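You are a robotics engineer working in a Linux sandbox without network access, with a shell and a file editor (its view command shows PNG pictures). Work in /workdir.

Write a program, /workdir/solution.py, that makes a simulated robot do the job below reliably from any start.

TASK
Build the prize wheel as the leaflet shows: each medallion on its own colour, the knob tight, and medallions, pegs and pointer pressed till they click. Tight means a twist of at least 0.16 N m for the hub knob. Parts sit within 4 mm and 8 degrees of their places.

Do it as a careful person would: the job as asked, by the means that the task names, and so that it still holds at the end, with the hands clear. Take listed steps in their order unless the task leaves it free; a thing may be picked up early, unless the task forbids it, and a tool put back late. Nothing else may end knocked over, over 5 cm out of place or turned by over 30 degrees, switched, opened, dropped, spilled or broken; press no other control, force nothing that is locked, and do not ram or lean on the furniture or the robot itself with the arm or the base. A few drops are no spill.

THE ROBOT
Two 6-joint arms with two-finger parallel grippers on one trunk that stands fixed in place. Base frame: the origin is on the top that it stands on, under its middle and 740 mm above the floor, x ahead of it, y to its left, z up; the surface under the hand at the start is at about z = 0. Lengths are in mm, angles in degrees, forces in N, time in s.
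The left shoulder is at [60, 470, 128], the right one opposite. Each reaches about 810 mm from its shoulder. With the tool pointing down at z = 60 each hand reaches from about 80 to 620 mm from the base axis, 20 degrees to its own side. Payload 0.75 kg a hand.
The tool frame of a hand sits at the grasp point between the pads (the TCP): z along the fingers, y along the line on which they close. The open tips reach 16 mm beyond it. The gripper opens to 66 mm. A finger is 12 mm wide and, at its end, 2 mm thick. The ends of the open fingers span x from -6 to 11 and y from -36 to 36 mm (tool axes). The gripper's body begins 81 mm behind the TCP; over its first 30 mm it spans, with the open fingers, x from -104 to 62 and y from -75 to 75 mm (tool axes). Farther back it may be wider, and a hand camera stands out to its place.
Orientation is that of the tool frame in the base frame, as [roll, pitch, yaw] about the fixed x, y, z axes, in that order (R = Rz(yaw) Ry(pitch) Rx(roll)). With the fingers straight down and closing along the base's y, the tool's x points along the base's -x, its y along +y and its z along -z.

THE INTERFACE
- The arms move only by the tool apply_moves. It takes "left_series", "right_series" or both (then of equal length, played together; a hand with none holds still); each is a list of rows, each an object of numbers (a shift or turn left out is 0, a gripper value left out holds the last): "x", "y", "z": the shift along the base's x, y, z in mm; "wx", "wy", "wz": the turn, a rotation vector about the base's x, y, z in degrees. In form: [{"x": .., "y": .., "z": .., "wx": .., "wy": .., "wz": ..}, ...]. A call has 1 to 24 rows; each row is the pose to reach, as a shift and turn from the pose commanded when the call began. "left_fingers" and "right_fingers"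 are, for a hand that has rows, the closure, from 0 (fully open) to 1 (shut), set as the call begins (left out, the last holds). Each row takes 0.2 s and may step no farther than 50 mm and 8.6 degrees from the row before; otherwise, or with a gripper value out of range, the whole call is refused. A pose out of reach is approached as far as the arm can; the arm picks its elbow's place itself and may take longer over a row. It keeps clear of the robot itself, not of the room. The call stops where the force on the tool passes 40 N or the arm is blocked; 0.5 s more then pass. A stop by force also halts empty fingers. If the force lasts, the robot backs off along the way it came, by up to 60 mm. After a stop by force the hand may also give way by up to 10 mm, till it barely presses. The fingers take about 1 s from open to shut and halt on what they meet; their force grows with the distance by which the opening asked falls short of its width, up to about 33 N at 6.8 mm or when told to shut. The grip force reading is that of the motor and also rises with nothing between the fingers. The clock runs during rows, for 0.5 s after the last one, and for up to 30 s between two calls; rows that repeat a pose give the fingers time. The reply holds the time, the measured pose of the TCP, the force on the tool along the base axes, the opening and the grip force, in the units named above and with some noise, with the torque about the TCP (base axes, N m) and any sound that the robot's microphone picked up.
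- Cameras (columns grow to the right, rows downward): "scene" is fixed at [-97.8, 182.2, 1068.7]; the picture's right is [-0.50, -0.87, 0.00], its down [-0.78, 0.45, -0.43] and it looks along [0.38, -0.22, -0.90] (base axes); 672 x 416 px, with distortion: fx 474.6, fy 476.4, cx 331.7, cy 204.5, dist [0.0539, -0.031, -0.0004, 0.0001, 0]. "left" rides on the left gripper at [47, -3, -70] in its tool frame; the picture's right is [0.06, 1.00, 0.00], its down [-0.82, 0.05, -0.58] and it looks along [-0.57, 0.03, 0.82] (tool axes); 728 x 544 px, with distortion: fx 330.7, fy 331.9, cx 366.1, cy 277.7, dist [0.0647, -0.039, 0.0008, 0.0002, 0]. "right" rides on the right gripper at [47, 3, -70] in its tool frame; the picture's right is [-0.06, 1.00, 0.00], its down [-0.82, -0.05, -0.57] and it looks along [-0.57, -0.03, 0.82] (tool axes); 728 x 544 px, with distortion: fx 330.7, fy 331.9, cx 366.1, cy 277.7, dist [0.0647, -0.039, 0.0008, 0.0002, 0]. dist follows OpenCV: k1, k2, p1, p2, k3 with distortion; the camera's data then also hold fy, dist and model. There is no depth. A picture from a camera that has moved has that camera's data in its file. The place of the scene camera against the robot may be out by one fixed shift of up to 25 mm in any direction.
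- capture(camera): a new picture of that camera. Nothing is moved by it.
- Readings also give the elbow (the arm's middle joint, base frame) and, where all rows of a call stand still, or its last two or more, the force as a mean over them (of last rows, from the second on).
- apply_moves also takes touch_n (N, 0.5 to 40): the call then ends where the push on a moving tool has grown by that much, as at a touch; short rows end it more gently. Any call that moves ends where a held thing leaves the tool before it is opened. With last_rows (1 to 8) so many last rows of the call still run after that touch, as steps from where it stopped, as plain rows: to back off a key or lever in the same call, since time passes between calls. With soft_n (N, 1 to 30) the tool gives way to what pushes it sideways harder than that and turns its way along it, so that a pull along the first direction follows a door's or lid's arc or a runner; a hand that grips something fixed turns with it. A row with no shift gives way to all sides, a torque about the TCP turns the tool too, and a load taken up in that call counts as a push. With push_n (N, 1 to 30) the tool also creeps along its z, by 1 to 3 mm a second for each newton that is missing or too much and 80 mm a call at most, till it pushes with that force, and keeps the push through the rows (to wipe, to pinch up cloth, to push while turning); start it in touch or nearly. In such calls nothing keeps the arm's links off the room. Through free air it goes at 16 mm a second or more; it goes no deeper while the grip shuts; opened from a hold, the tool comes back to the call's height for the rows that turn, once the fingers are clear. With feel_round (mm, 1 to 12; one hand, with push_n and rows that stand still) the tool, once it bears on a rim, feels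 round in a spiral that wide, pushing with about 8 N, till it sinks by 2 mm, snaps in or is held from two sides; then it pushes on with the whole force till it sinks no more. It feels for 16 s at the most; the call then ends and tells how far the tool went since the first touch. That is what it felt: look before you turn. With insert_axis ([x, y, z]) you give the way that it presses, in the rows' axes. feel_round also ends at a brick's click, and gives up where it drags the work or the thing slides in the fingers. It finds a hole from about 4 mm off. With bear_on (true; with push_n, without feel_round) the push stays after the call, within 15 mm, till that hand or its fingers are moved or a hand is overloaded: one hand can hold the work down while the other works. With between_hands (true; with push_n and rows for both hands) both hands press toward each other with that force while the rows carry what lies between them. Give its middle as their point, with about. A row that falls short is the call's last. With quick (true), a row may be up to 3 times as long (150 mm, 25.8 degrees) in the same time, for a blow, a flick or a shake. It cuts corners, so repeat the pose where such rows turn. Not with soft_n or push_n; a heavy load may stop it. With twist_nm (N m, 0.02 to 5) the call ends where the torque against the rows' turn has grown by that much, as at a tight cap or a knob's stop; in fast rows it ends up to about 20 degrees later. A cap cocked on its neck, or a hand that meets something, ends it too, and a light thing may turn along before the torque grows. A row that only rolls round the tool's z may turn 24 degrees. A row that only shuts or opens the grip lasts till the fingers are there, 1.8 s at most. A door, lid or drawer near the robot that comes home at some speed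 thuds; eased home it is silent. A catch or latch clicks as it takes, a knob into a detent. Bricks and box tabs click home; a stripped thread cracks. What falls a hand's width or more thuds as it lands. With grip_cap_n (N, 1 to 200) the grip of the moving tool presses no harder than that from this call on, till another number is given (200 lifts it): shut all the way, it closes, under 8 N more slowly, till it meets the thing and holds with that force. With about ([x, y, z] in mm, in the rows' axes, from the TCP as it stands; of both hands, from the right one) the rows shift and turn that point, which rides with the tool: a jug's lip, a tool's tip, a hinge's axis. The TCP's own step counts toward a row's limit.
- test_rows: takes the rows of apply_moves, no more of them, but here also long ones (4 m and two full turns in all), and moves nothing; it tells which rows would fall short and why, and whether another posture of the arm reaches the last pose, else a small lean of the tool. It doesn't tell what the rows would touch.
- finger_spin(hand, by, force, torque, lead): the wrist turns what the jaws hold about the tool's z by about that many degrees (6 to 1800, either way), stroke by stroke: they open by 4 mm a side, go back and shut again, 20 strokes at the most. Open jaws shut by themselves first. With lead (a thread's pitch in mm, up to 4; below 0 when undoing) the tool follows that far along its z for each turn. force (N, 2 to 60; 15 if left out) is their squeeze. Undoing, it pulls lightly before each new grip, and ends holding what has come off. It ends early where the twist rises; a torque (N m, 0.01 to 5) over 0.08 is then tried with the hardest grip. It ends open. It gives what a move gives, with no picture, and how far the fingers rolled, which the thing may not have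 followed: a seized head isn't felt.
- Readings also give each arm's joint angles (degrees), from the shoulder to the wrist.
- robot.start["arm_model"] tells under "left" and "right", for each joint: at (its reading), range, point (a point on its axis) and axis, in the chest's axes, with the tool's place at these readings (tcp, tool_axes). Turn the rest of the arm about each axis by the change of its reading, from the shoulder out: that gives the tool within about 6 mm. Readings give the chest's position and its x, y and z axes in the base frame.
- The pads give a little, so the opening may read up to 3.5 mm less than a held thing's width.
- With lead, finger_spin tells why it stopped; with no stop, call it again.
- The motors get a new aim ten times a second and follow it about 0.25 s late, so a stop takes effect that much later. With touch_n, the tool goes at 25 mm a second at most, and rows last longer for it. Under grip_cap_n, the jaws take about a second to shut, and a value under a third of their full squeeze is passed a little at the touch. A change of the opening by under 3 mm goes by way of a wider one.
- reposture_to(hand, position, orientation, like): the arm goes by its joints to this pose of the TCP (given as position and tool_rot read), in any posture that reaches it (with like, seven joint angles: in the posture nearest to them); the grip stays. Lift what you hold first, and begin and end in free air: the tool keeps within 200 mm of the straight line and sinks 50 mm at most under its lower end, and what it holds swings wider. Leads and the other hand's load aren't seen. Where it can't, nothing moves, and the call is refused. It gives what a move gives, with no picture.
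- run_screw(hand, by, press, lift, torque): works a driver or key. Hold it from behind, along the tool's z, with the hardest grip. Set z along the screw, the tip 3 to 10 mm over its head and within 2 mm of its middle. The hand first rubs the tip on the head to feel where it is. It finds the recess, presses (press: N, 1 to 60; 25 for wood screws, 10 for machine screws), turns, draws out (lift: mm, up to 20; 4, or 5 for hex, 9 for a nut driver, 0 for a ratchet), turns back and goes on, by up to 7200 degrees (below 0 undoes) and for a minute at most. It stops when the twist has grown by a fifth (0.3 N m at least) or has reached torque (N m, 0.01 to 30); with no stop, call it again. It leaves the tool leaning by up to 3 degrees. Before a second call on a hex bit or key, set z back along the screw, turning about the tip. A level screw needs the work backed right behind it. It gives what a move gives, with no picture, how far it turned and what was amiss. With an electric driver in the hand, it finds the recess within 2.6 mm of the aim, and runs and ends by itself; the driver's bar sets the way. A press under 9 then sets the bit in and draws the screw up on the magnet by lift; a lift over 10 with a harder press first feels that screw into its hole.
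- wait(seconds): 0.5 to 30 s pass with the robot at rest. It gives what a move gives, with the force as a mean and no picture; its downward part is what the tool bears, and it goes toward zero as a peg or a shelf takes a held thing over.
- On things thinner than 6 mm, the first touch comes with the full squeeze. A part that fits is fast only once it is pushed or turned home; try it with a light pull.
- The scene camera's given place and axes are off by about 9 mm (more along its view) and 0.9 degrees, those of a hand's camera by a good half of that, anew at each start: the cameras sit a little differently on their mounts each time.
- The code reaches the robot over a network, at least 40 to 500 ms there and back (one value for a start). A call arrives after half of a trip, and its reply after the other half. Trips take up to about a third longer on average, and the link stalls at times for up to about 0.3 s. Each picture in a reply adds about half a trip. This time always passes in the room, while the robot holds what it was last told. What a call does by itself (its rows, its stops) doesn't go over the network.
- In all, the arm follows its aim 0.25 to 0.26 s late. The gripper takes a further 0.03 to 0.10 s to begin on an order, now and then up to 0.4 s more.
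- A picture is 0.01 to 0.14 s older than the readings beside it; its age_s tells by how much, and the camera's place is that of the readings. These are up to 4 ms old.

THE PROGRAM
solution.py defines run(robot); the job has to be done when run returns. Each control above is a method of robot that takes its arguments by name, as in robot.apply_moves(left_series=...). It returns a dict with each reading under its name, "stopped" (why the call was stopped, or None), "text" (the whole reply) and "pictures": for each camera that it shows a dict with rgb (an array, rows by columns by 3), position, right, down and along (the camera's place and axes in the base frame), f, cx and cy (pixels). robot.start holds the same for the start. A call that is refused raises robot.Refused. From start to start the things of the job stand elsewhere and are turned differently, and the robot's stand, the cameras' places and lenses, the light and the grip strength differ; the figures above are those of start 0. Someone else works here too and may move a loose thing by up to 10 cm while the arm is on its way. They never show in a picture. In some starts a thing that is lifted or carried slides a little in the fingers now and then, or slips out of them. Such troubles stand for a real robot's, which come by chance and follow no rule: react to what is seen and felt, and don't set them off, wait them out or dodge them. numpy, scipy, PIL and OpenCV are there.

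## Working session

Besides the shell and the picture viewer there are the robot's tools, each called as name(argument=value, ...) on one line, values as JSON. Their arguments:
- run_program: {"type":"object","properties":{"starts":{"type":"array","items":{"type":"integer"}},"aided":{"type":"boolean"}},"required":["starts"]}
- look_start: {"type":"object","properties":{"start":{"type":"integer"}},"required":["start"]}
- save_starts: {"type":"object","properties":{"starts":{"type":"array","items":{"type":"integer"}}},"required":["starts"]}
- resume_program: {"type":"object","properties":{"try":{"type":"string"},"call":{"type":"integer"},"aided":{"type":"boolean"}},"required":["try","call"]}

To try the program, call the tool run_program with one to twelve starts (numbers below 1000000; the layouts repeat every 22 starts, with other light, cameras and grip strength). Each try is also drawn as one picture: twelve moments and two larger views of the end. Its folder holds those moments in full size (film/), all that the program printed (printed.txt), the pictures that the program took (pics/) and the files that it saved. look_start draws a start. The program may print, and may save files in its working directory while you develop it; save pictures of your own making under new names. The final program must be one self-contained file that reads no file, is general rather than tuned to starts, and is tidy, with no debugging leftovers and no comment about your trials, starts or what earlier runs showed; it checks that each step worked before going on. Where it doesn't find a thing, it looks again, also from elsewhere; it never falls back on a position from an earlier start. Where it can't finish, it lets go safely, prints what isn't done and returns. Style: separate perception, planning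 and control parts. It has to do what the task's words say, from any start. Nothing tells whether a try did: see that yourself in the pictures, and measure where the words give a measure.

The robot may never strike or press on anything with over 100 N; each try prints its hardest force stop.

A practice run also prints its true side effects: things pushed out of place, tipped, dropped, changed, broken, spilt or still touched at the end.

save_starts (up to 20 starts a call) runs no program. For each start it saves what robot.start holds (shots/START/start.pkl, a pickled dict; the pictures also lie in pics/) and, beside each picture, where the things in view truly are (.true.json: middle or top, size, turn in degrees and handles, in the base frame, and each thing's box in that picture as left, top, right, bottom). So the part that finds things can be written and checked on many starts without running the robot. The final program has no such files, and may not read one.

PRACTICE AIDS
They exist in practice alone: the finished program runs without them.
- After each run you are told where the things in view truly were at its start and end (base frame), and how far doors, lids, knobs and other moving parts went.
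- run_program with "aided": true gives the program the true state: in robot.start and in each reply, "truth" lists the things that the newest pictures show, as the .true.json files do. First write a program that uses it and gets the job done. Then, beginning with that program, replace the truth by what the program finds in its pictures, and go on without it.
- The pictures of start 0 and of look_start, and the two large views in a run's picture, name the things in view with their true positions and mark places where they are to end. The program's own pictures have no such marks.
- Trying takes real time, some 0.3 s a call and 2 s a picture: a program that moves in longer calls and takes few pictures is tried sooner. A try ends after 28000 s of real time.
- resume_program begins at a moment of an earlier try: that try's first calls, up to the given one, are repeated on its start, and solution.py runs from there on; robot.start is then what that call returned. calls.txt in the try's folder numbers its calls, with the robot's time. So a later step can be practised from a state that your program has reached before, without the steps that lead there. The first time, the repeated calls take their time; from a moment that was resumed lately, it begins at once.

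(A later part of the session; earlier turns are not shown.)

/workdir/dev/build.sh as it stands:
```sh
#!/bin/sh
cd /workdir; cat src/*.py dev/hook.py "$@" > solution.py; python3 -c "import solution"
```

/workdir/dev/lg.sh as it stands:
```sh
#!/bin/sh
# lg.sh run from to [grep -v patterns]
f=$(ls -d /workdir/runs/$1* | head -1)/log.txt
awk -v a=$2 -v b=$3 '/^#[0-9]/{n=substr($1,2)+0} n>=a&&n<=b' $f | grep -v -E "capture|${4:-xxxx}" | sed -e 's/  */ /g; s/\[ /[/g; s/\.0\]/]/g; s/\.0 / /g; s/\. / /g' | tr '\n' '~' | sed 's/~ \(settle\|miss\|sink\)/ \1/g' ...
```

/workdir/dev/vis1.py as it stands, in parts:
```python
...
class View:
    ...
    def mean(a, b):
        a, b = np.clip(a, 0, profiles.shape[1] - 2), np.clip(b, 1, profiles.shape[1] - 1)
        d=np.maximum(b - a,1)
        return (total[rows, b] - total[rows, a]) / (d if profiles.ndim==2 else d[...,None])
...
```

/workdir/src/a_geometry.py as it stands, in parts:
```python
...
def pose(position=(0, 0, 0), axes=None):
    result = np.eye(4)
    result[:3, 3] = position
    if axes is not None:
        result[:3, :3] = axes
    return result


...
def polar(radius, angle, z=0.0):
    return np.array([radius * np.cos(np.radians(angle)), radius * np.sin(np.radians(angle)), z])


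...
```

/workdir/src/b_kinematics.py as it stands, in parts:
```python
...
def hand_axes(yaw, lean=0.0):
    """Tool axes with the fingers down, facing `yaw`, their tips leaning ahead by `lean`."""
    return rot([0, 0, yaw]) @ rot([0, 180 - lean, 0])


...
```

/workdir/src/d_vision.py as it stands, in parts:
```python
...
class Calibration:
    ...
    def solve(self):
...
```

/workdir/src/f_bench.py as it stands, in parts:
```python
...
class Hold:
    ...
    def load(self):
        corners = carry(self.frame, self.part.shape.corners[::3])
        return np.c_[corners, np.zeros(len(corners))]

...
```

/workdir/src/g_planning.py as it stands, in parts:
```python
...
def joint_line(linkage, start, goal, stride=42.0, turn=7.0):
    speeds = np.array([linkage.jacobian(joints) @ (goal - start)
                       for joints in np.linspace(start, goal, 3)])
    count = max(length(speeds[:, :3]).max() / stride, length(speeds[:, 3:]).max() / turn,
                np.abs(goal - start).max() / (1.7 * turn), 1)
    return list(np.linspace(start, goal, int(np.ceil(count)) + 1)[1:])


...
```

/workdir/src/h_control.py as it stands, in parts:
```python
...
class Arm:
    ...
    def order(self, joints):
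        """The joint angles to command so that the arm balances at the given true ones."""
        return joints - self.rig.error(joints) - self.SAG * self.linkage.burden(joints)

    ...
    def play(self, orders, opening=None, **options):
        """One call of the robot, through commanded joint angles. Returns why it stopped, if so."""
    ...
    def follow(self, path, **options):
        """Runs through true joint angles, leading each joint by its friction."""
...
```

```bash
cd /workdir; for s in 0 21; do grep -E -A1 '^#[0-9]+ [lr] ' runs/029_start$s/log.txt | python3 -c "
import sys,re
o='';side=''
for l in sys.stdin:
    if l.startswith('#'): side=l.split()[1]; n=int(l.split()[0][1:])
    elif 'settle' in l and n<212: o+=l.split('settle')[1].strip().replace('0.','.')
    elif 'miss' in l and n<212 and not o.endswith(':'): o+=' '+side+':'
print(o)"; done; dev/lg.sh 029_start21 194 200; ls dev/an*.py | xargs grep -l -i -e dither -e tremor -e shake; ls dev/*.py | xargs grep -l -i -e dither
```

```text
 l:[-.3 .5 -1.4] l:[.2 .5 1.7] l:[.9 .9 -3.1] l:[-.6 -.2 1.4] l:[-.3 -1.4 .2] l:[-.1 1.0 .2] l:[-.2 -.2 1.5] l:[.2 -1.5 -1.4] l:[-.5 -.1 .9] r:[1.1 -.4 -1.6] r:[-.7 .0 -.5] r:[.1 .6 .6] r:[-.1 1.6 -1.0] r:[.7 -2.1 .7] r:[-.4 .3 -.1] r:[-.5 -.5 -.0] r:[.5 .2 -.7] r:[.3 .4 1.1] r:[-1.1 .5 -.2] r:[.3 -.4 .5] r:[1.2 -.3 -.4] r:[-1.2 .1 -.6] r:[-.2 -.2 -.0] r:[1.3 1.0 1.4] r:[-.7 -.5 -.3] r:[.2 -.3 -.4] r:[-.2 -.3 -.5] r:[-.8 .6 .8] r:[1.0 1.2 -.7] r:[-1.1 -.7 1.1] r:[1.0 .4 -.5] r:[.4 -1.3 -.2] r:[-.9 .9 -1.2] r:[-.6 .7 -.9] l:[1.3 .3 .6] l:[-.6 .5 -.2] l:[.1 -.0 -.8] l:[.8 -.8 1.4] l:[.5 1.2 .6] l:[-2.1 -1.5 2.0] l:[1.3 .2 .7] r:[-.5 -.5 .5][-1.0 .4 -.5][-.1 -.1 -.9] r:[-.4 -1.0 6.3] r:[.9 .1 -8.3][-.1 .6 -1.9][-.3 -1.4 -.8][.4 1.3 3.8][-.1 .1 .9][.3 1.0 3.1][-.3 -1.3 -.2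][.1 -.3 .2][-.4 -.5 .0][1.0 .2 2.4][-.5 -.8 1.1][-.2 -.4 -.4] r:[.2 .5 -2.7] l:[.1 -.8 -.5] l:[-.2 .6 .6] l:[4.4 1.4 9.3] l:[1.6 -5.7 13.7][1.5 -5.8 12.1][1.4 -5.5 11.3] l:[-.5 .2 -.9] l:[.3 -1.3 11.5][.5 -1.8 11.1][.8 -2.2 1.8]
 l:[.3 .4 -5.2] l:[-1.1 .6 1.6] l:[2.4 -.5 -.8] l:[-2.4 -1.8 1.4] l:[-.5 .4 -1.4] l:[.8 .3 -.1] l:[-.8 .0 2.5] l:[1.9 -1.1 1.7] l:[1.3 -1.3 -2.9] r:[.6 2.0 3.0] r:[-2.7 1.2 3.8] r:[-.0 -1.8 -4.6] r:[1.1 -1.2 2.4] r:[-.8 2.5 -.0] r:[.8 -.1 -2.2] r:[.1 -1.8 -1.0] r:[-.4 1.8 2.6] r:[-.2 -1.6 -3.3] r:[1.2 -.2 .3] r:[-2.1 1.1 .3] r:[1.3 .6 .2] r:[1.0 -2.4 2.5] r:[-.8 1.3 -1.3] r:[1.2 .9 -1.3] r:[-.1 -1.0 .0] r:[-.5 1.1 .6] r:[-.2 -1.5 -1.1] r:[1.1 -.0 1.7] r:[.5 .8 .1] r:[-.3 -.7 1.8] r:[-1.1 .8 -2.9] r:[-1.0 -.5 .7] r:[-1.2 2.1 -2.1] r:[1.9 -1.5 -.0] r:[-1.2 -.5 .8] r:[.3 2.3 -3.0] l:[.1 -1.9 -1.3] l:[-.9 .6 1.2] l:[-1.0 -.3 -.1] l:[.1 -.9 .7] l:[2.0 1.2 -2.6] l:[-.3 -.8 4.0] l:[-.2 .5 -3.4] l:[-1.0 -.6 .3] l:[3.2 .5 .7] r:[.4 .1 -1.4] r:[-2.1 -.9 -4.4] r:[-1.1 2.2 8.1][1.8 -.2 2.4][1.0 -2.0 -3.8][.9 -1.3 -1.0][.5 -1.2 -4.0][-.3 -1.0 -1.7][.2 .7 1.9][-.7 3.8 6.8][.5 .4 -3.2][1.1 -1.7 -5.9][.5 -2.9 -6.0] r:[.9 -.3 2.8] r:[.4 -.4 -2.5][-1.1 1.0 -.5][-.9 .1 -2.3][.2 1.5 2.6][1.6 1.0 .3][-1.5 -.0 -1.8][-1.8 .1 -1.6][1.0 -1.0 -.4] r:[.7 1.3 1.8] l:[1.2 .1 -.7] l:[-.4 -.4 -1.3] l:[13.5 14.1 -.4]
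 CONFIRM 0.66 [-0.1 0.2 1 0.4 -0.2 -1] ERR [-1.7 3.4 0.1] tilt 0/0
CHECKPOINT 194 wheel real 399 cpu 52
LEG #194 wheel [237.2 356 20] up 1 cost 0 ('left', 0, 0) op 56 56 seat [211.5 104.2 34] turn 0
#195 r 24 t 470.4 [280.1 -503.2 261.1] f [4.9 -0.1 3.4] tq 0.1 op 66 
#196 r 2 t 471.7 [240.9 -521.4 257.9] f [5.2 -0.3 3.9] tq 0.05 op 66  miss [-3.1 2.4 -2.1] q [-15 -30 112 0 98 -0.]
#197 l 16 t 476 [217 84.6 149.5] f [-3.9 9.2 -2.5] tq 0.11 op 66  miss [0.5 1.3 2.8] q [-68 12 90 0 78 6.]
#198 l 8 t 478.6 [217.1 84.6 148.5] f [-0.3 -0.1 -1.6] tq -0.03 op 66  settle [0.7 1.3 1.8]
 sight Plate doubt 5.1 m 84 sh 0.74 [-0.4 -14.9 -2.9 0.2 -0.7 -0.3]
 guide bearing 0.08 [0.4 1.1 -0]
 guide axle 0.26 [1.2 1.9 -0]
#200 l 8 {'fingers': 0.15} t 482.6 [243.5 351.2 77.6] f [5.9 -3.4 -0.1] tq -0.16 op 55.9  miss [0.5 -1.4 0.8] q [-33 -19 140 -0 59 -5.]
```

```bash
cd /workdir; cat > dev/x6.py <<'E'
def main(job):
    R=job.arms[1]; ch=np.random.default_rng(0); out=[]; steps=[]
    alt=lambda a,b,n: np.r_[np.linspace(a,b,n)*(-1)**np.arange(n),0]
    M={'a':alt(2,1,6),'b':alt(3,1.5,6),'c':alt(3.2,1,12),'d':alt(4.5,.9,20),'e':np.repeat(alt(2.2,.8,8),2)[:-1]}
    for r in (400,615):
        q=R.linkage.solve(pose(R.linkage.shoulder*[1,1,0]+polar(r,35,120),hand_axes(35,20)))
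        R.follow(joint_line(R.linkage,R.joints,q)); o=R.order(q)
        for i in range(8):
            for k,m in M.items():
                s=ch.choice([-1,1],6); off=o+s*R.FRICTION*3.5
                R.play([off,off,o]+list(o+m[:,None]*R.FRICTION)); out.append((r,k,s,R.readings-o))
        for s in (1,-1):
            R.play([o-s*np.array([1,1,-1,1,1,1])*2]*2)
            d=s*np.array([1,1,-1,1,1,1]); R.play([o+d*x for x in (-1,0,.5,1,1)]); seq=[(R.readings-o)*d]
            for i in range(12): R.play([R.command+.08*d]*2); seq.append((R.readings-o)*d)
            steps.append((r,s,np.array(seq)))
    pickle.dump((out,steps),open('d.pkl','wb'))
E
dev/build.sh dev/x6.py
```

```text
(no output)
```

run_program(starts=[0,21,9], aided=true)

```text
start 0: the program ran to its end; ended at 8 s after 4 calls; force stops 0; side effects: none; picture: runs/030_start0/film.png
truly, at the start (base frame, mm): wheel base middle [358.0, 40.0, 45.0], turned -90.0 degrees; nylon bearing middle [386.0, -299.0, 10.0], turned 112.0 degrees; prize wheel middle [373.0, 316.0, 20.0], turned -60.0 degrees; long spacer middle [495.0, 57.0, 29.0], turned -103.0 degrees; red medallion middle [165.0, -375.0, 11.0], turned -103.0 degrees; yellow medallion middle [366.0, -188.0, 15.0], turned -4.0 degrees; green medallion middle [407.0, -472.0, 11.0], turned 142.0 degrees; blue medallion middle [275.0, -468.0, 11.0], turned 102.0 degrees; white medallion middle [347.0, -471.0, 11.0], turned -126.0 degrees; hub knob middle [156.0, -165.0, 9.0], turned -68.0 degrees; black medallion middle [190.0, -267.0, 11.0], turned 89.0 degrees; brass peg middle [500.0, 141.0, 15.0], turned -75.0 degrees; brass peg middle [189.0, -424.0, 15.0], turned -10.0 degrees; brass peg middle [152.0, -117.0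, 15.0], turned 141.0 degrees; brass peg middle [448.0, -316.0, 19.0], turned 136.0 degrees; brass peg middle [516.0, -355.0, 15.0], turned -59.0 degrees
truly, at the end (base frame, mm): wheel base middle [358.0, 40.0, 45.0], turned -90.0 degrees; nylon bearing middle [386.0, -299.0, 10.0], turned 112.0 degrees; prize wheel middle [373.0, 316.0, 20.0], turned -60.0 degrees; long spacer middle [495.0, 57.0, 29.0], turned -103.0 degrees; red medallion middle [165.0, -375.0, 11.0], turned -103.0 degrees; yellow medallion middle [366.0, -188.0, 15.0], turned -4.0 degrees; green medallion middle [407.0, -472.0, 11.0], turned 142.0 degrees; blue medallion middle [275.0, -468.0, 11.0], turned 102.0 degrees; white medallion middle [347.0, -471.0, 11.0], turned -126.0 degrees; hub knob middle [156.0, -165.0, 9.0], turned -68.0 degrees; black medallion middle [190.0, -267.0, 11.0], turned 89.0 degrees; brass peg middle [500.0, 141.0, 15.0], turned -75.0 degrees; brass peg middle [189.0, -424.0, 15.0], turned -10.0 degrees; brass peg middle [152.0, -117.0, 15.0], turned 141.0 degrees; brass peg middle [448.0, -316.0, 19.0], turned 136.0 degrees; brass peg middle [516.0, -355.0, 15.0], turned -59.0 degrees
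t('DONE')
    ~~~~^^^^^
  File "solution.py", line 2179, in main
    R.play([off,off,o]+list(o+m[:,None]*R.FRICTION)); out.append((r,k,s,R.readings-o))
    ~~~~~~^^^^^^^^^^^^^^^^^^^^^^^^^^^^^^^^^^^^^^^^^^
  File "solution.py", line 1576, in play
    reply = self.robot.apply_moves(**options)
  File "solution.py", line 2097, in f
    t=time.time(); s.n+=1; r=getattr(s.r,k)(**a); s.t+=time.time()-t
                             ~~~~~~~~~~~~~~^^^^^
           ~~~~~~~~~~~~^^
Refused: row 5 steps farther than a row can; nothing moved

calls 4 real 5 robot 5 cpu 1 mem 96

start 21: the program ran to its end; ended at 9 s after 4 calls; force stops 0; side effects: none; picture: runs/030_start21/film.png
truly, at the start (base frame, mm): wheel base middle [213.0, 81.0, 45.0], turned -89.0 degrees; nylon bearing middle [-25.0, -268.0, 6.0], turned -136.0 degrees; prize wheel middle [240.0, 354.0, 20.0], turned -74.0 degrees; long spacer middle [365.0, -35.0, 29.0], turned 92.0 degrees; red medallion middle [221.0, -230.0, 15.0], turned -99.0 degrees; yellow medallion middle [200.0, -278.0, 15.0], turned 141.0 degrees; green medallion middle [175.0, -204.0, 15.0], turned -112.0 degrees; blue medallion middle [59.0, -237.0, 11.0], turned 6.0 degrees; white medallion middle [359.0, -93.0, 11.0], turned -11.0 degrees; hub knob middle [371.0, -212.0, 9.0], turned -77.0 degrees; black medallion middle [182.0, -405.0, 11.0], turned 94.0 degrees; brass peg middle [183.0, -152.0, 19.0], turned 106.0 degrees; brass peg middle [357.0, -283.0, 15.0], turned 137.0 degrees; brass peg middle [107.0, -79.0, 19.0], turned 3.0 degrees; brass peg middle [172.0, -127.0, 19.0], turned -2.0 degrees; brass peg middle [36.0, -352.0, 15.0], turned 39.0 degrees
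truly, at the end (base frame, mm): wheel base middle [213.0, 81.0, 45.0], turned -89.0 degrees; nylon bearing middle [-25.0, -268.0, 6.0], turned -136.0 degrees; prize wheel middle [240.0, 354.0, 20.0], turned -74.0 degrees; long spacer middle [365.0, -35.0, 29.0], turned 92.0 degrees; red medallion middle [221.0, -230.0, 15.0], turned -99.0 degrees; yellow medallion middle [200.0, -278.0, 15.0], turned 141.0 degrees; green medallion middle [175.0, -204.0, 15.0], turned -112.0 degrees; blue medallion middle [59.0, -237.0, 11.0], turned 6.0 degrees; white medallion middle [359.0, -93.0, 11.0], turned -11.0 degrees; hub knob middle [371.0, -212.0, 9.0], turned -77.0 degrees; brass peg middle [183.0, -152.0, 19.0], turned 106.0 degrees; brass peg middle [357.0, -283.0, 15.0], turned 137.0 degrees; brass peg middle [107.0, -79.0, 19.0], turned 3.0 degrees; brass peg middle [172.0, -127.0, 19.0], turned -2.0 degrees; brass peg middle [36.0, -352.0, 15.0], turned 39.0 degrees; brass peg middle [353.0, -153.0, 15.0], turned 57.0 degrees
t('DONE')
    ~~~~^^^^^
  File "solution.py", line 2179, in main
    R.play([off,off,o]+list(o+m[:,None]*R.FRICTION)); out.append((r,k,s,R.readings-o))
    ~~~~~~^^^^^^^^^^^^^^^^^^^^^^^^^^^^^^^^^^^^^^^^^^
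  File "solution.py", line 1576, in play
    reply = self.robot.apply_moves(**options)
  File "solution.py", line 2097, in f
    t=time.time(); s.n+=1; r=getattr(s.r,k)(**a); s.t+=time.time()-t
                             ~~~~~~~~~~~~~~^^^^^
           ~~~~~~~~~~~~^^
Refused: row 5 steps farther than a row can; nothing moved

calls 4 real 6 robot 5 cpu 1 mem 96

start 9: the program ran to its end; ended at 8 s after 4 calls; force stops 0; side effects: none; picture: runs/030_start9/film.png
truly, at the start (base frame, mm): wheel base middle [358.0, 40.0, 45.0], turned -90.0 degrees; nylon bearing middle [525.0, -264.0, 6.0], turned -80.0 degrees; prize wheel middle [402.0, 326.0, 20.0], turned -65.0 degrees; long spacer middle [423.0, -185.0, 33.0], turned -31.0 degrees; red medallion middle [135.0, -229.0, 11.0], turned 104.0 degrees; yellow medallion middle [211.0, -148.0, 11.0], turned -112.0 degrees; green medallion middle [507.0, -172.0, 11.0], turned -48.0 degrees; blue medallion middle [342.0, -159.0, 15.0], turned -120.0 degrees; white medallion middle [507.0, -108.0, 11.0], turned -99.0 degrees; hub knob middle [206.0, -465.0, 9.0], turned -16.0 degrees; black medallion middle [380.0, -359.0, 15.0], turned 130.0 degrees; brass peg middle [321.0, -100.0, 7.0], turned 174.0 degrees; brass peg middle [516.0, -37.0, 15.0], turned -102.0 degrees; brass peg middle [524.0, -406.0, 15.0], turned 13.0 degrees; brass peg middle [513.0, -348.0, 15.0], turned -113.0 degrees; brass peg middle [373.0, -233.0, 19.0], turned 106.0 degrees
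truly, at the end (base frame, mm): wheel base middle [358.0, 40.0, 45.0], turned -90.0 degrees; nylon bearing middle [525.0, -264.0, 6.0], turned -80.0 degrees; prize wheel middle [402.0, 326.0, 20.0], turned -65.0 degrees; long spacer middle [423.0, -185.0, 33.0], turned -31.0 degrees; red medallion middle [135.0, -229.0, 11.0], turned 104.0 degrees; yellow medallion middle [211.0, -148.0, 11.0], turned -112.0 degrees; green medallion middle [507.0, -172.0, 11.0], turned -48.0 degrees; blue medallion middle [342.0, -159.0, 15.0], turned -120.0 degrees; white medallion middle [507.0, -108.0, 11.0], turned -99.0 degrees; hub knob middle [206.0, -465.0, 9.0], turned -16.0 degrees; black medallion middle [380.0, -359.0, 15.0], turned 130.0 degrees; brass peg middle [321.0, -100.0, 7.0], turned 174.0 degrees; brass peg middle [516.0, -37.0, 15.0], turned -102.0 degrees; brass peg middle [513.0, -348.0, 15.0], turned -113.0 degrees; brass peg middle [373.0, -233.0, 19.0], turned 106.0 degrees; brass peg middle [165.0, -275.0, 15.0], turned -13.0 degrees
t('DONE')
    ~~~~^^^^^
  File "solution.py", line 2179, in main
    R.play([off,off,o]+list(o+m[:,None]*R.FRICTION)); out.append((r,k,s,R.readings-o))
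    ~~~~~~^^^^^^^^^^^^^^^^^^^^^^^^^^^^^^^^^^^^^^^^^^
  File "solution.py", line 1576, in play
    reply = self.robot.apply_moves(**options)
  File "solution.py", line 2097, in f
    t=time.time(); s.n+=1; r=getattr(s.r,k)(**a); s.t+=time.time()-t
                             ~~~~~~~~~~~~~~^^^^^
           ~~~~~~~~~~~~^^
Refused: row 5 steps farther than a row can; nothing moved

calls 4 real 6 robot 5 cpu 1 mem 96
```

```bash
cd /workdir; python3 - <<'E'
import pickle,numpy as np
np.set_printoptions(suppress=True,linewidth=200)
for st in (0,21,9):
    out,steps=pickle.load(open(f'runs/030_start{st}/d.pkl','rb'))
    for r in (400,615):
        for k in 'abcde':
            S,E=map(np.array,zip(*[(o[2],o[3]) for o in out if o[:2]==(r,k)]))
            print(st,r,k,'sd',(E.std(0,ddof=1)*100).round().astype(int)[:5],'mean',(E.mean(0)*100).round().astype(int)[:5])
    if st==21:
      for r,s,seq in steps:
        for j in (0,1,2,4): print(r,s,j,'lag %.2f'%(1-seq[0,j]),(np.diff(seq[:,j])*100).round().astype(int))
E
```

```text
Traceback (most recent call last):
  File "<stdin>", line 4, in <module>
FileNotFoundError: [Errno 2] No such file or directory: 'runs/030_start0/d.pkl'
```

```bash
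cd /workdir && ls && ls src dev && wc -l src/*.py && cat dev/build.sh && cat dev/x5.py && cat dev/x6.py
```

```text
dev
out
pics
runs
shots
solution.py
src
start0
dev:
an1.py
an10.py
an11.py
an12.py
an13.py
an14.py
an15.py
an16.py
an17.py
an18.py
an2.py
an3.py
an4.py
an5.py
an6.py
an7.py
an8.py
an9.py
b1.py
b2.py
b3.py
build.sh
col1.py
col2.py
col3.py
det1.py
det2.py
env.py
hook.py
lab.py
lg.sh
lib0.py
mo.py
mont.py
mont2.py
pl1.py
plot.py
pv.py
src_v1
t1.py
t2.py
t3.py
vis0.py
vis1.py
x1.py
x2.py
x3.py
x4.py
x5.py
x6.py

src:
a_geometry.py
b_kinematics.py
c_shapes.py
d_vision.py
e_parts.py
f_bench.py
g_planning.py
h_control.py
i_job.py
   98 src/a_geometry.py
   88 src/b_kinematics.py
  257 src/c_shapes.py
  378 src/d_vision.py
  116 src/e_parts.py
  247 src/f_bench.py
  322 src/g_planning.py
  178 src/h_control.py
  396 src/i_job.py
 2080 total
#!/bin/sh
cd /workdir; cat src/*.py dev/hook.py "$@" > solution.py; python3 -c "import solution"
MAXSB=4
def main(job):
    R=job.arms[1]; ch=np.random.default_rng(0); out=[]; steps=[]
    alt=lambda a,b,n: np.r_[np.linspace(a,b,n)*(-1)**np.arange(n),0]
    M={'a':alt(2,1,6),'b':alt(3,1.5,6),'c':alt(3.2,1,12),'d':alt(4.5,.9,20),'e':np.repeat(alt(2.2,.8,8),2)[:-1]}
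    for r in (400,615):
        q=R.linkage.solve(pose(R.linkage.shoulder*[1,1,0]+polar(r,35,120),hand_axes(35,20)))
        R.follow(joint_line(R.linkage,R.joints,q)); o=R.order(q)
        for i in range(8):
            for k,m in M.items():
                s=ch.choice([-1,1],6); off=o+s*R.FRICTION*3.5
                R.play([off,off,o]+list(o+m[:,None]*R.FRICTION)); out.append((r,k,s,R.readings-o))
        for s in (1,-1):
            R.play([o-s*np.array([1,1,-1,1,1,1])*2]*2)
            d=s*np.array([1,1,-1,1,1,1]); R.play([o+d*x for x in (-1,0,.5,1,1)]); seq=[(R.readings-o)*d]
            for i in range(12): R.play([R.command+.08*d]*2); seq.append((R.readings-o)*d)
            steps.append((r,s,np.array(seq)))
    pickle.dump((out,steps),open('d.pkl','wb'))
```

```bash
cd /workdir && cat src/a_geometry.py src/b_kinematics.py src/h_control.py
```

```text
import itertools
from dataclasses import dataclass, replace
from functools import cached_property, lru_cache

import cv2
import numpy as np
from scipy.linalg import block_diag
from scipy.ndimage import gaussian_filter, maximum_filter
from scipy.spatial.transform import Rotation

# =============================================================================================
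# Geometry. Lengths are in mm, angles in degrees, poses are 4 x 4 matrices.
# =============================================================================================

UP = np.array([0.0, 0.0, 1.0])


def rot(vector):
    return cv2.Rodrigues(np.radians(np.array(vector, float)))[0]


def rotvec(matrix):
    return Rotation.from_matrix(matrix[:3, :3]).as_rotvec(degrees=True)


def pose(position=(0, 0, 0), axes=None):
    result = np.eye(4)
    result[:3, 3] = position
    if axes is not None:
        result[:3, :3] = axes
    return result


def nudge(vector):
    """The pose made of a shift (first three numbers) and a rotation vector (last three)."""
    return pose(vector[:3], rot(vector[3:]))


def inverse(frame):
    return pose(-frame[:3, :3].T @ frame[:3, 3], frame[:3, :3].T)


def carry(frame, points):
    return np.asarray(points, float) @ frame[:3, :3].T + frame[:3, 3]


def shifted(frame, shift):
    return pose(frame[:3, 3] + shift, frame[:3, :3])


def turned(frame, turn, about):
    """The frame after a turn (rotation vector) about a point, both in the parent's axes."""
    return pose(about, rot(turn)) @ pose(-np.asarray(about, float)) @ frame


def gap(goal, frame):
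    """Shift and turn, in the parent's axes, that lead from the frame to the goal."""
    return np.r_[goal[:3, 3] - frame[:3, 3], rotvec(goal[:3, :3] @ frame[:3, :3].T)]


def length(vectors):
    return np.linalg.norm(vectors, axis=-1)


def unit(vectors):
    return vectors / (length(vectors)[..., None] + 1e-12)


def polar(radius, angle, z=0.0):
    return np.array([radius * np.cos(np.radians(angle)), radius * np.sin(np.radians(angle)), z])


def heading(vector):
    return np.degrees(np.arctan2(vector[1], vector[0]))


def wrap(angle, period=360):
    return (angle + period / 2) % period - period / 2


def swing(source, target):
    """The shortest turn that takes one direction to another."""
    axis = np.cross(source, target)
    return unit(axis) * np.degrees(np.arctan2(length(axis), np.dot(source, target)))


def level(position, yaw=0.0):
    return pose(position, rot([0, 0, yaw]))


def spokes(count):
    angles = np.arange(count) * 2 * np.pi / count
    return np.c_[np.cos(angles), np.sin(angles), np.zeros(count)]


def lathe(*profile, at=(0, 0, 0)):
    """Corner points of a convex solid of revolution, given as (radius, height) pairs."""
    return np.vstack([spokes(32) * radius + UP * z for radius, z in profile]) + at


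def offset(frame, other):
    """The nudge that leads from a frame to another."""
    relative = inverse(frame) @ other
    return np.r_[relative[:3, 3], rotvec(relative)]


def transfer(source, target):
    """The matrix that turns a small nudge of one frame into that of a frame fixed to it."""
    relative = inverse(target) @ source
    axes = relative[:3, :3]
    lever = np.radians(np.cross(relative[:3, 3], axes.T).T)
    return np.block([[axes, lever], [np.zeros((3, 3)), axes]])


def grid(xs, ys, z=0.0):
    return np.stack(np.meshgrid(xs, ys, [z], indexing="ij"), -1).reshape(-1, 3)


def hand_axes(yaw, lean=0.0):
    """Tool axes with the fingers down, facing `yaw`, their tips leaning ahead by `lean`."""
    return rot([0, 0, yaw]) @ rot([0, 180 - lean, 0])


class Linkage:
    """Kinematics of one arm. Joint angles are signed alike for both arms."""

    MOVING = [0, 1, 3, 4, 5, 6]

    def __init__(self, model, chest):
        points = np.array(model["point"])[self.MOVING]
        axes = np.array(model["axis"])[self.MOVING]
        upper, fore, hand = points[2] - points[1], points[4] - points[2], model["tcp"] - points[4]
        self.shoulder = points[1] + chest
        self.upper, self.fore, self.hand = length(np.array([upper, fore, hand]))
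        self.signs = np.sign([axes[0, 2], 1, 1, axes[3] @ fore, 1, axes[5] @ hand])
        self.crank = swing(UP, upper) @ axes[1] - model["at"][1]
        self.low, self.high = np.array(model["range"])[self.MOVING].T

    def chain(self, joints):
        """The tool's pose, a point on each joint's axis, and those axes."""
        waist = rot([0, 0, joints[0]])
        elbow = self.shoulder + waist @ rot([0, joints[1] + self.crank, 0])[:, 2] * self.upper
        fore = waist @ rot([0, joints[1] + joints[2] - 90, 0]) @ rot([joints[3], 0, 0])
        wrist = elbow + fore[:, 0] * self.fore
        tool = fore @ rot([0, joints[4] + 90, 0]) @ rot([0, 0, joints[5]])
        points = np.array([self.shoulder, self.shoulder, elbow, wrist, wrist, wrist])
        axes = np.array([UP, waist[:, 1], waist[:, 1], fore[:, 0], fore[:, 1], tool[:, 2]])
        return pose(wrist + tool[:, 2] * self.hand, tool), points, axes

    def tool(self, joints):
        return self.chain(joints)[0]

    def jacobian(self, joints):
        """The nudge of the tool for one degree of each joint."""
        tool, points, axes = self.chain(joints)
        shifts = np.radians(np.cross(axes, tool[:3, 3] - points))
        return np.hstack([shifts @ tool[:3, :3], axes @ tool[:3, :3]]).T

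    def burden(self, joints):
        """How much the arm's weight loads each joint; about 1 in a middling posture."""
        tool, points, axes = self.chain(joints)
        shares = np.array([[0, 0, 1], [.3, .5, .2], [0, .75, .25], [0, 0, 1], [0, 0, 1], [0, 0, 1]])
        centres = shares @ np.array([points[2], points[3], tool[:3, 3]])
        return -np.cross(axes, centres - points)[:, 2] / 300

    def solve(self, tool, margin=0.0):
        """Joint angles for a tool pose, so far inside their ranges, or None."""
        wrist = tool[:3, 3] - tool[:3, 2] * self.hand - self.shoulder
        span = length(wrist)
        if not 60 < span < self.upper + self.fore - 1 - margin:
            return None
        inner = np.arccos((self.upper ** 2 + span ** 2 - self.fore ** 2) / (2 * self.upper * span))
        outer = np.arccos((self.fore ** 2 + span ** 2 - self.upper ** 2) / (2 * self.fore * span))
        upper, fore = np.degrees(np.arccos(wrist[2] / span) + np.array([-inner, outer]))
        rest = rot([0, 90 - fore, 0]) @ rot([0, 0, -heading(wrist)]) @ tool[:3, :3]
        twist, spin = heading([-rest[2, 2], rest[1, 2]]), heading([-rest[0, 0], rest[0, 1]])
        bend = np.degrees(np.arccos(np.clip(rest[0, 2], -1, 1)))
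        joints = np.array([heading(wrist), upper - self.crank, fore - upper + self.crank,
                           twist, bend, spin])
        inside = np.all((joints > self.low + margin) & (joints < self.high - margin))
        return joints if inside else None

    def sharpen(self, joints, tool):
        """Rough joint angles, mended so that they give the tool's pose."""
        jacobian, miss = self.jacobian(joints), offset(self.tool(joints), tool)
        return joints + np.linalg.solve(jacobian.T @ jacobian + np.eye(6) / 100, jacobian.T @ miss)


# =============================================================================================
# Control, first part: moving one arm.
# =============================================================================================

class Arm:
    """One arm, moved in true (calibrated) coordinates, with its sag and friction allowed for."""

    FRICTION = np.array([.22, .58, .51, .19, .15, .40])  # degrees by which each joint trails
    SAG = np.array([0, 1.02, .58, .5, .5, 0])  # degrees for each unit of burden
    STIFFNESS = 2900  # of the shoulder, in N mm for each degree
    SHOULDER, SPIN = np.eye(6)[[1, 5]]

    def __init__(self, robot, side):
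        self.robot, self.side = robot, side
        self.linkage = Linkage(robot.start["arm_model"][side], robot.start["chest position"])
        self.rest = REST + [np.sign(self.linkage.shoulder[1]) * 15, 0, 0, 0, 0, 0]
        self.clicked = False
        self.take(robot.start)
        camera = View(robot.start["pictures"][side]).pose
        self.rig = HandRig(self.linkage, inverse(self.linkage.tool(self.readings)) @ camera)
        self.command = self.order(self.joints)

    def take(self, reply):
        axes = Rotation.from_euler("xyz", reply[self.side + "_tool_rot"], degrees=True).as_matrix()
        angles = np.array(reply[self.side + "_joint angles"])[Linkage.MOVING] * self.linkage.signs
        self.readings = self.linkage.sharpen(angles, pose(reply[self.side + "_position"], axes))
        self.opening, self.torque = reply[self.side + "_opening"], reply[self.side + "_torque"][2]
        self.clicked |= "snap" in reply["text"]

    @property
    def joints(self):
        return self.readings + self.rig.error(self.readings)

    @property
    def tool(self):
        return self.linkage.tool(self.joints)

    @property
    def tip(self):
        return carry(self.tool, GRIP)

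    @property
    def parked(self):
        return np.abs(self.joints - self.rest).max() < 10

    def order(self, joints):
        """The joint angles to command so that the arm balances at the given true ones."""
        return joints - self.rig.error(joints) - self.SAG * self.linkage.burden(joints)

    def posture(self, tool):
        joints = self.linkage.solve(tool)
        if joints is None:
            raise Setback(f"the {self.side} arm does not reach")
        return joints

    def play(self, orders, opening=None, **options):
        """One call of the robot, through commanded joint angles. Returns why it stopped, if so."""
        origin, rows = self.linkage.tool(self.command), [np.zeros(6)]
        for order in orders:
            row = gap(self.linkage.tool(order), origin)
            if length(row[3:] - rows[-1][3:]) > 180:
                row[3:] -= 360 * unit(row[3:])
            rows.append(row)
        options[self.side + "_series"] = [dict(zip(("x", "y", "z", "wx", "wy", "wz"), row.tolist()))
                                          for row in rows[1:]]
        if opening is not None:
            options[self.side + "_fingers"] = float(np.clip(1 - opening / WIDE_OPEN, 0, 1))
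        reply = self.robot.apply_moves(**options)
        self.take(reply)
        self.command = self.order(self.joints) if reply["stopped"] else orders[-1]
        trace("play", self)  # DEV
        if reply["stopped"] and not ("twist_nm" in options and "torque" in reply["stopped"]):
            raise Setback(reply["stopped"])
        return reply["stopped"]

    def follow(self, path, **options):
        """Runs through true joint angles, leading each joint by its friction."""
        orders, lead, last = [self.command], np.zeros(6), self.joints
        for joints in path:
            lead, last = np.clip(lead + (joints - last) / .04, -1, 1), joints
            orders += joint_line(self.linkage, orders[-1], self.order(joints) + self.FRICTION * lead,
                                 48, 8.2)
        for first in range(1, len(orders), 24):
            self.play(orders[first:first + 24], **options)
            lag = gap(self.linkage.tool(self.command), self.linkage.tool(self.order(self.joints)))
            if length(lag[:3]) > 35:
                self.command = self.order(self.joints)
                raise Setback(f"the {self.side} arm was held up")
        trace("follow", self, last)  # DEV

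    def shake(self, order):
        """Commands joint angles with a fading tremor, which frees the joints from their friction."""
        tremor = np.array([2, -1.8, 1.6, -1.4, 1.2, -1, 0])[:, None] * self.FRICTION
        self.play(joint_line(self.linkage, self.command, order, 12, 3) + list(order + tremor))

    def settle(self, goal, tolerance=np.inf, point=GRIP):
        """Brings a point of the tool to rest within a tolerance of where it is in a nearby pose."""
        joints, mended = self.posture(goal), np.zeros(6)
        for attempt in range(8):
            self.shake(self.order(joints))
            miss = length((carry(self.tool, point) - carry(goal, point)) * [1, 1, .4])
            trace("settle", carry(self.tool, point) - carry(goal, point))  # DEV
            if attempt > 1 and miss > 3.5:
                self.command = self.command - mended
                raise Setback(f"the {self.side} hand does not get to its place")
            mending = (self.joints - joints) / min(attempt + 1, 3)
            self.command, mended = self.command + mending, mended + mending
            if miss < tolerance * (1 + attempt / 6):
                break

    def travel(self, goal, space, load=np.zeros((0, 4)), **options):
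        body = np.vstack([hand_body(round(options.get("opening", self.opening))), load])
        self.follow(route(self.linkage, self.joints, goal, space, body), **options)

    def glide(self, goal, stride=15.0, **options):
        """Moves the tool straight to a pose."""
        self.follow([self.posture(tool) for tool in line(self.tool, goal, stride)], **options)

    def rise(self, height, **options):
        """Moves the tool straight up, as far as the arm reaches."""
        path = map(self.linkage.solve, line(self.tool, shifted(self.tool, UP * height), 12))
        self.follow([joints for joints in path if joints is not None], **options)

    def over(self, goal, height):
        """The pose, so high over a goal, from which `sink` leads to it."""
        reach = length((carry(goal, GRIP) - self.linkage.shoulder)[:2])
        return self.linkage.tool(self.posture(goal) - self.SHOULDER * np.degrees(height / reach))

    def sink(self, depth, force, free=0.0):
        """Moves the hand down (or up) till it has gone so far, pushes so hard, or something clicks.

        Only the shoulder moves, so friction holds the other joints true. The first `free` mm are
        known to be clear. Returns the way that is left."""
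        reach = length((self.tip - self.linkage.shoulder)[:2])
        way, aim, self.clicked = np.sign(depth), self.tip[2] - depth, False
        for _ in range(16):
            left = way * (self.tip[2] - aim)
            push = way * (self.command - self.order(self.joints))[1] - max(reach, 280) / 640
            spare = .2 + force * reach / self.STIFFNESS - max(push, 0)
            trace("sink", left, push * self.STIFFNESS / reach)  # DEV
            if left < .8 or spare < .1 or self.clicked:
                break
            stride = min(np.degrees(left / reach), np.degrees(free / reach) + min(spare, .6))
            turn, free = way * (max(-push, 0) + max(stride, .15)) * self.SHOULDER, 0
            self.play([self.command + turn * share for share in (.33, .66, 1, 1)])
        return left

    def grip(self):
        self.play([self.command], opening=0)
        self.play([self.command] * 2)

    def relax(self):
        """Ceases to push."""
        self.play(joint_line(self.linkage, self.command, self.order(self.joints), 12, 3))

    def release(self, opening):
        self.relax()
        self.play([self.command] * 4, opening=opening)

    def twist(self, angle, pace, **options):
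        """Turns the hand clockwise about its own axis, `pace` degrees a row."""
        turns = np.linspace(0, angle, int(np.ceil(abs(angle) / pace)) + 1)[1:, None]
        return self.play(list(self.command + turns * self.SPIN), **options)

    def look(self):
        view = View(self.robot.capture(camera=self.side)["pictures"][self.side])
        self.readings = self.linkage.sharpen(self.readings, view.pose @ inverse(self.rig.given))
        view.rig, view.joints = self.rig, self.readings
        view.pose = self.rig.camera(self.readings)
        trace("look", self, view)  # DEV
        return view

    def mask(self, view):
        for outline in Fingers(self.opening).sides:
            view.hide(carry(self.tool, outline), 3)
        return view
```

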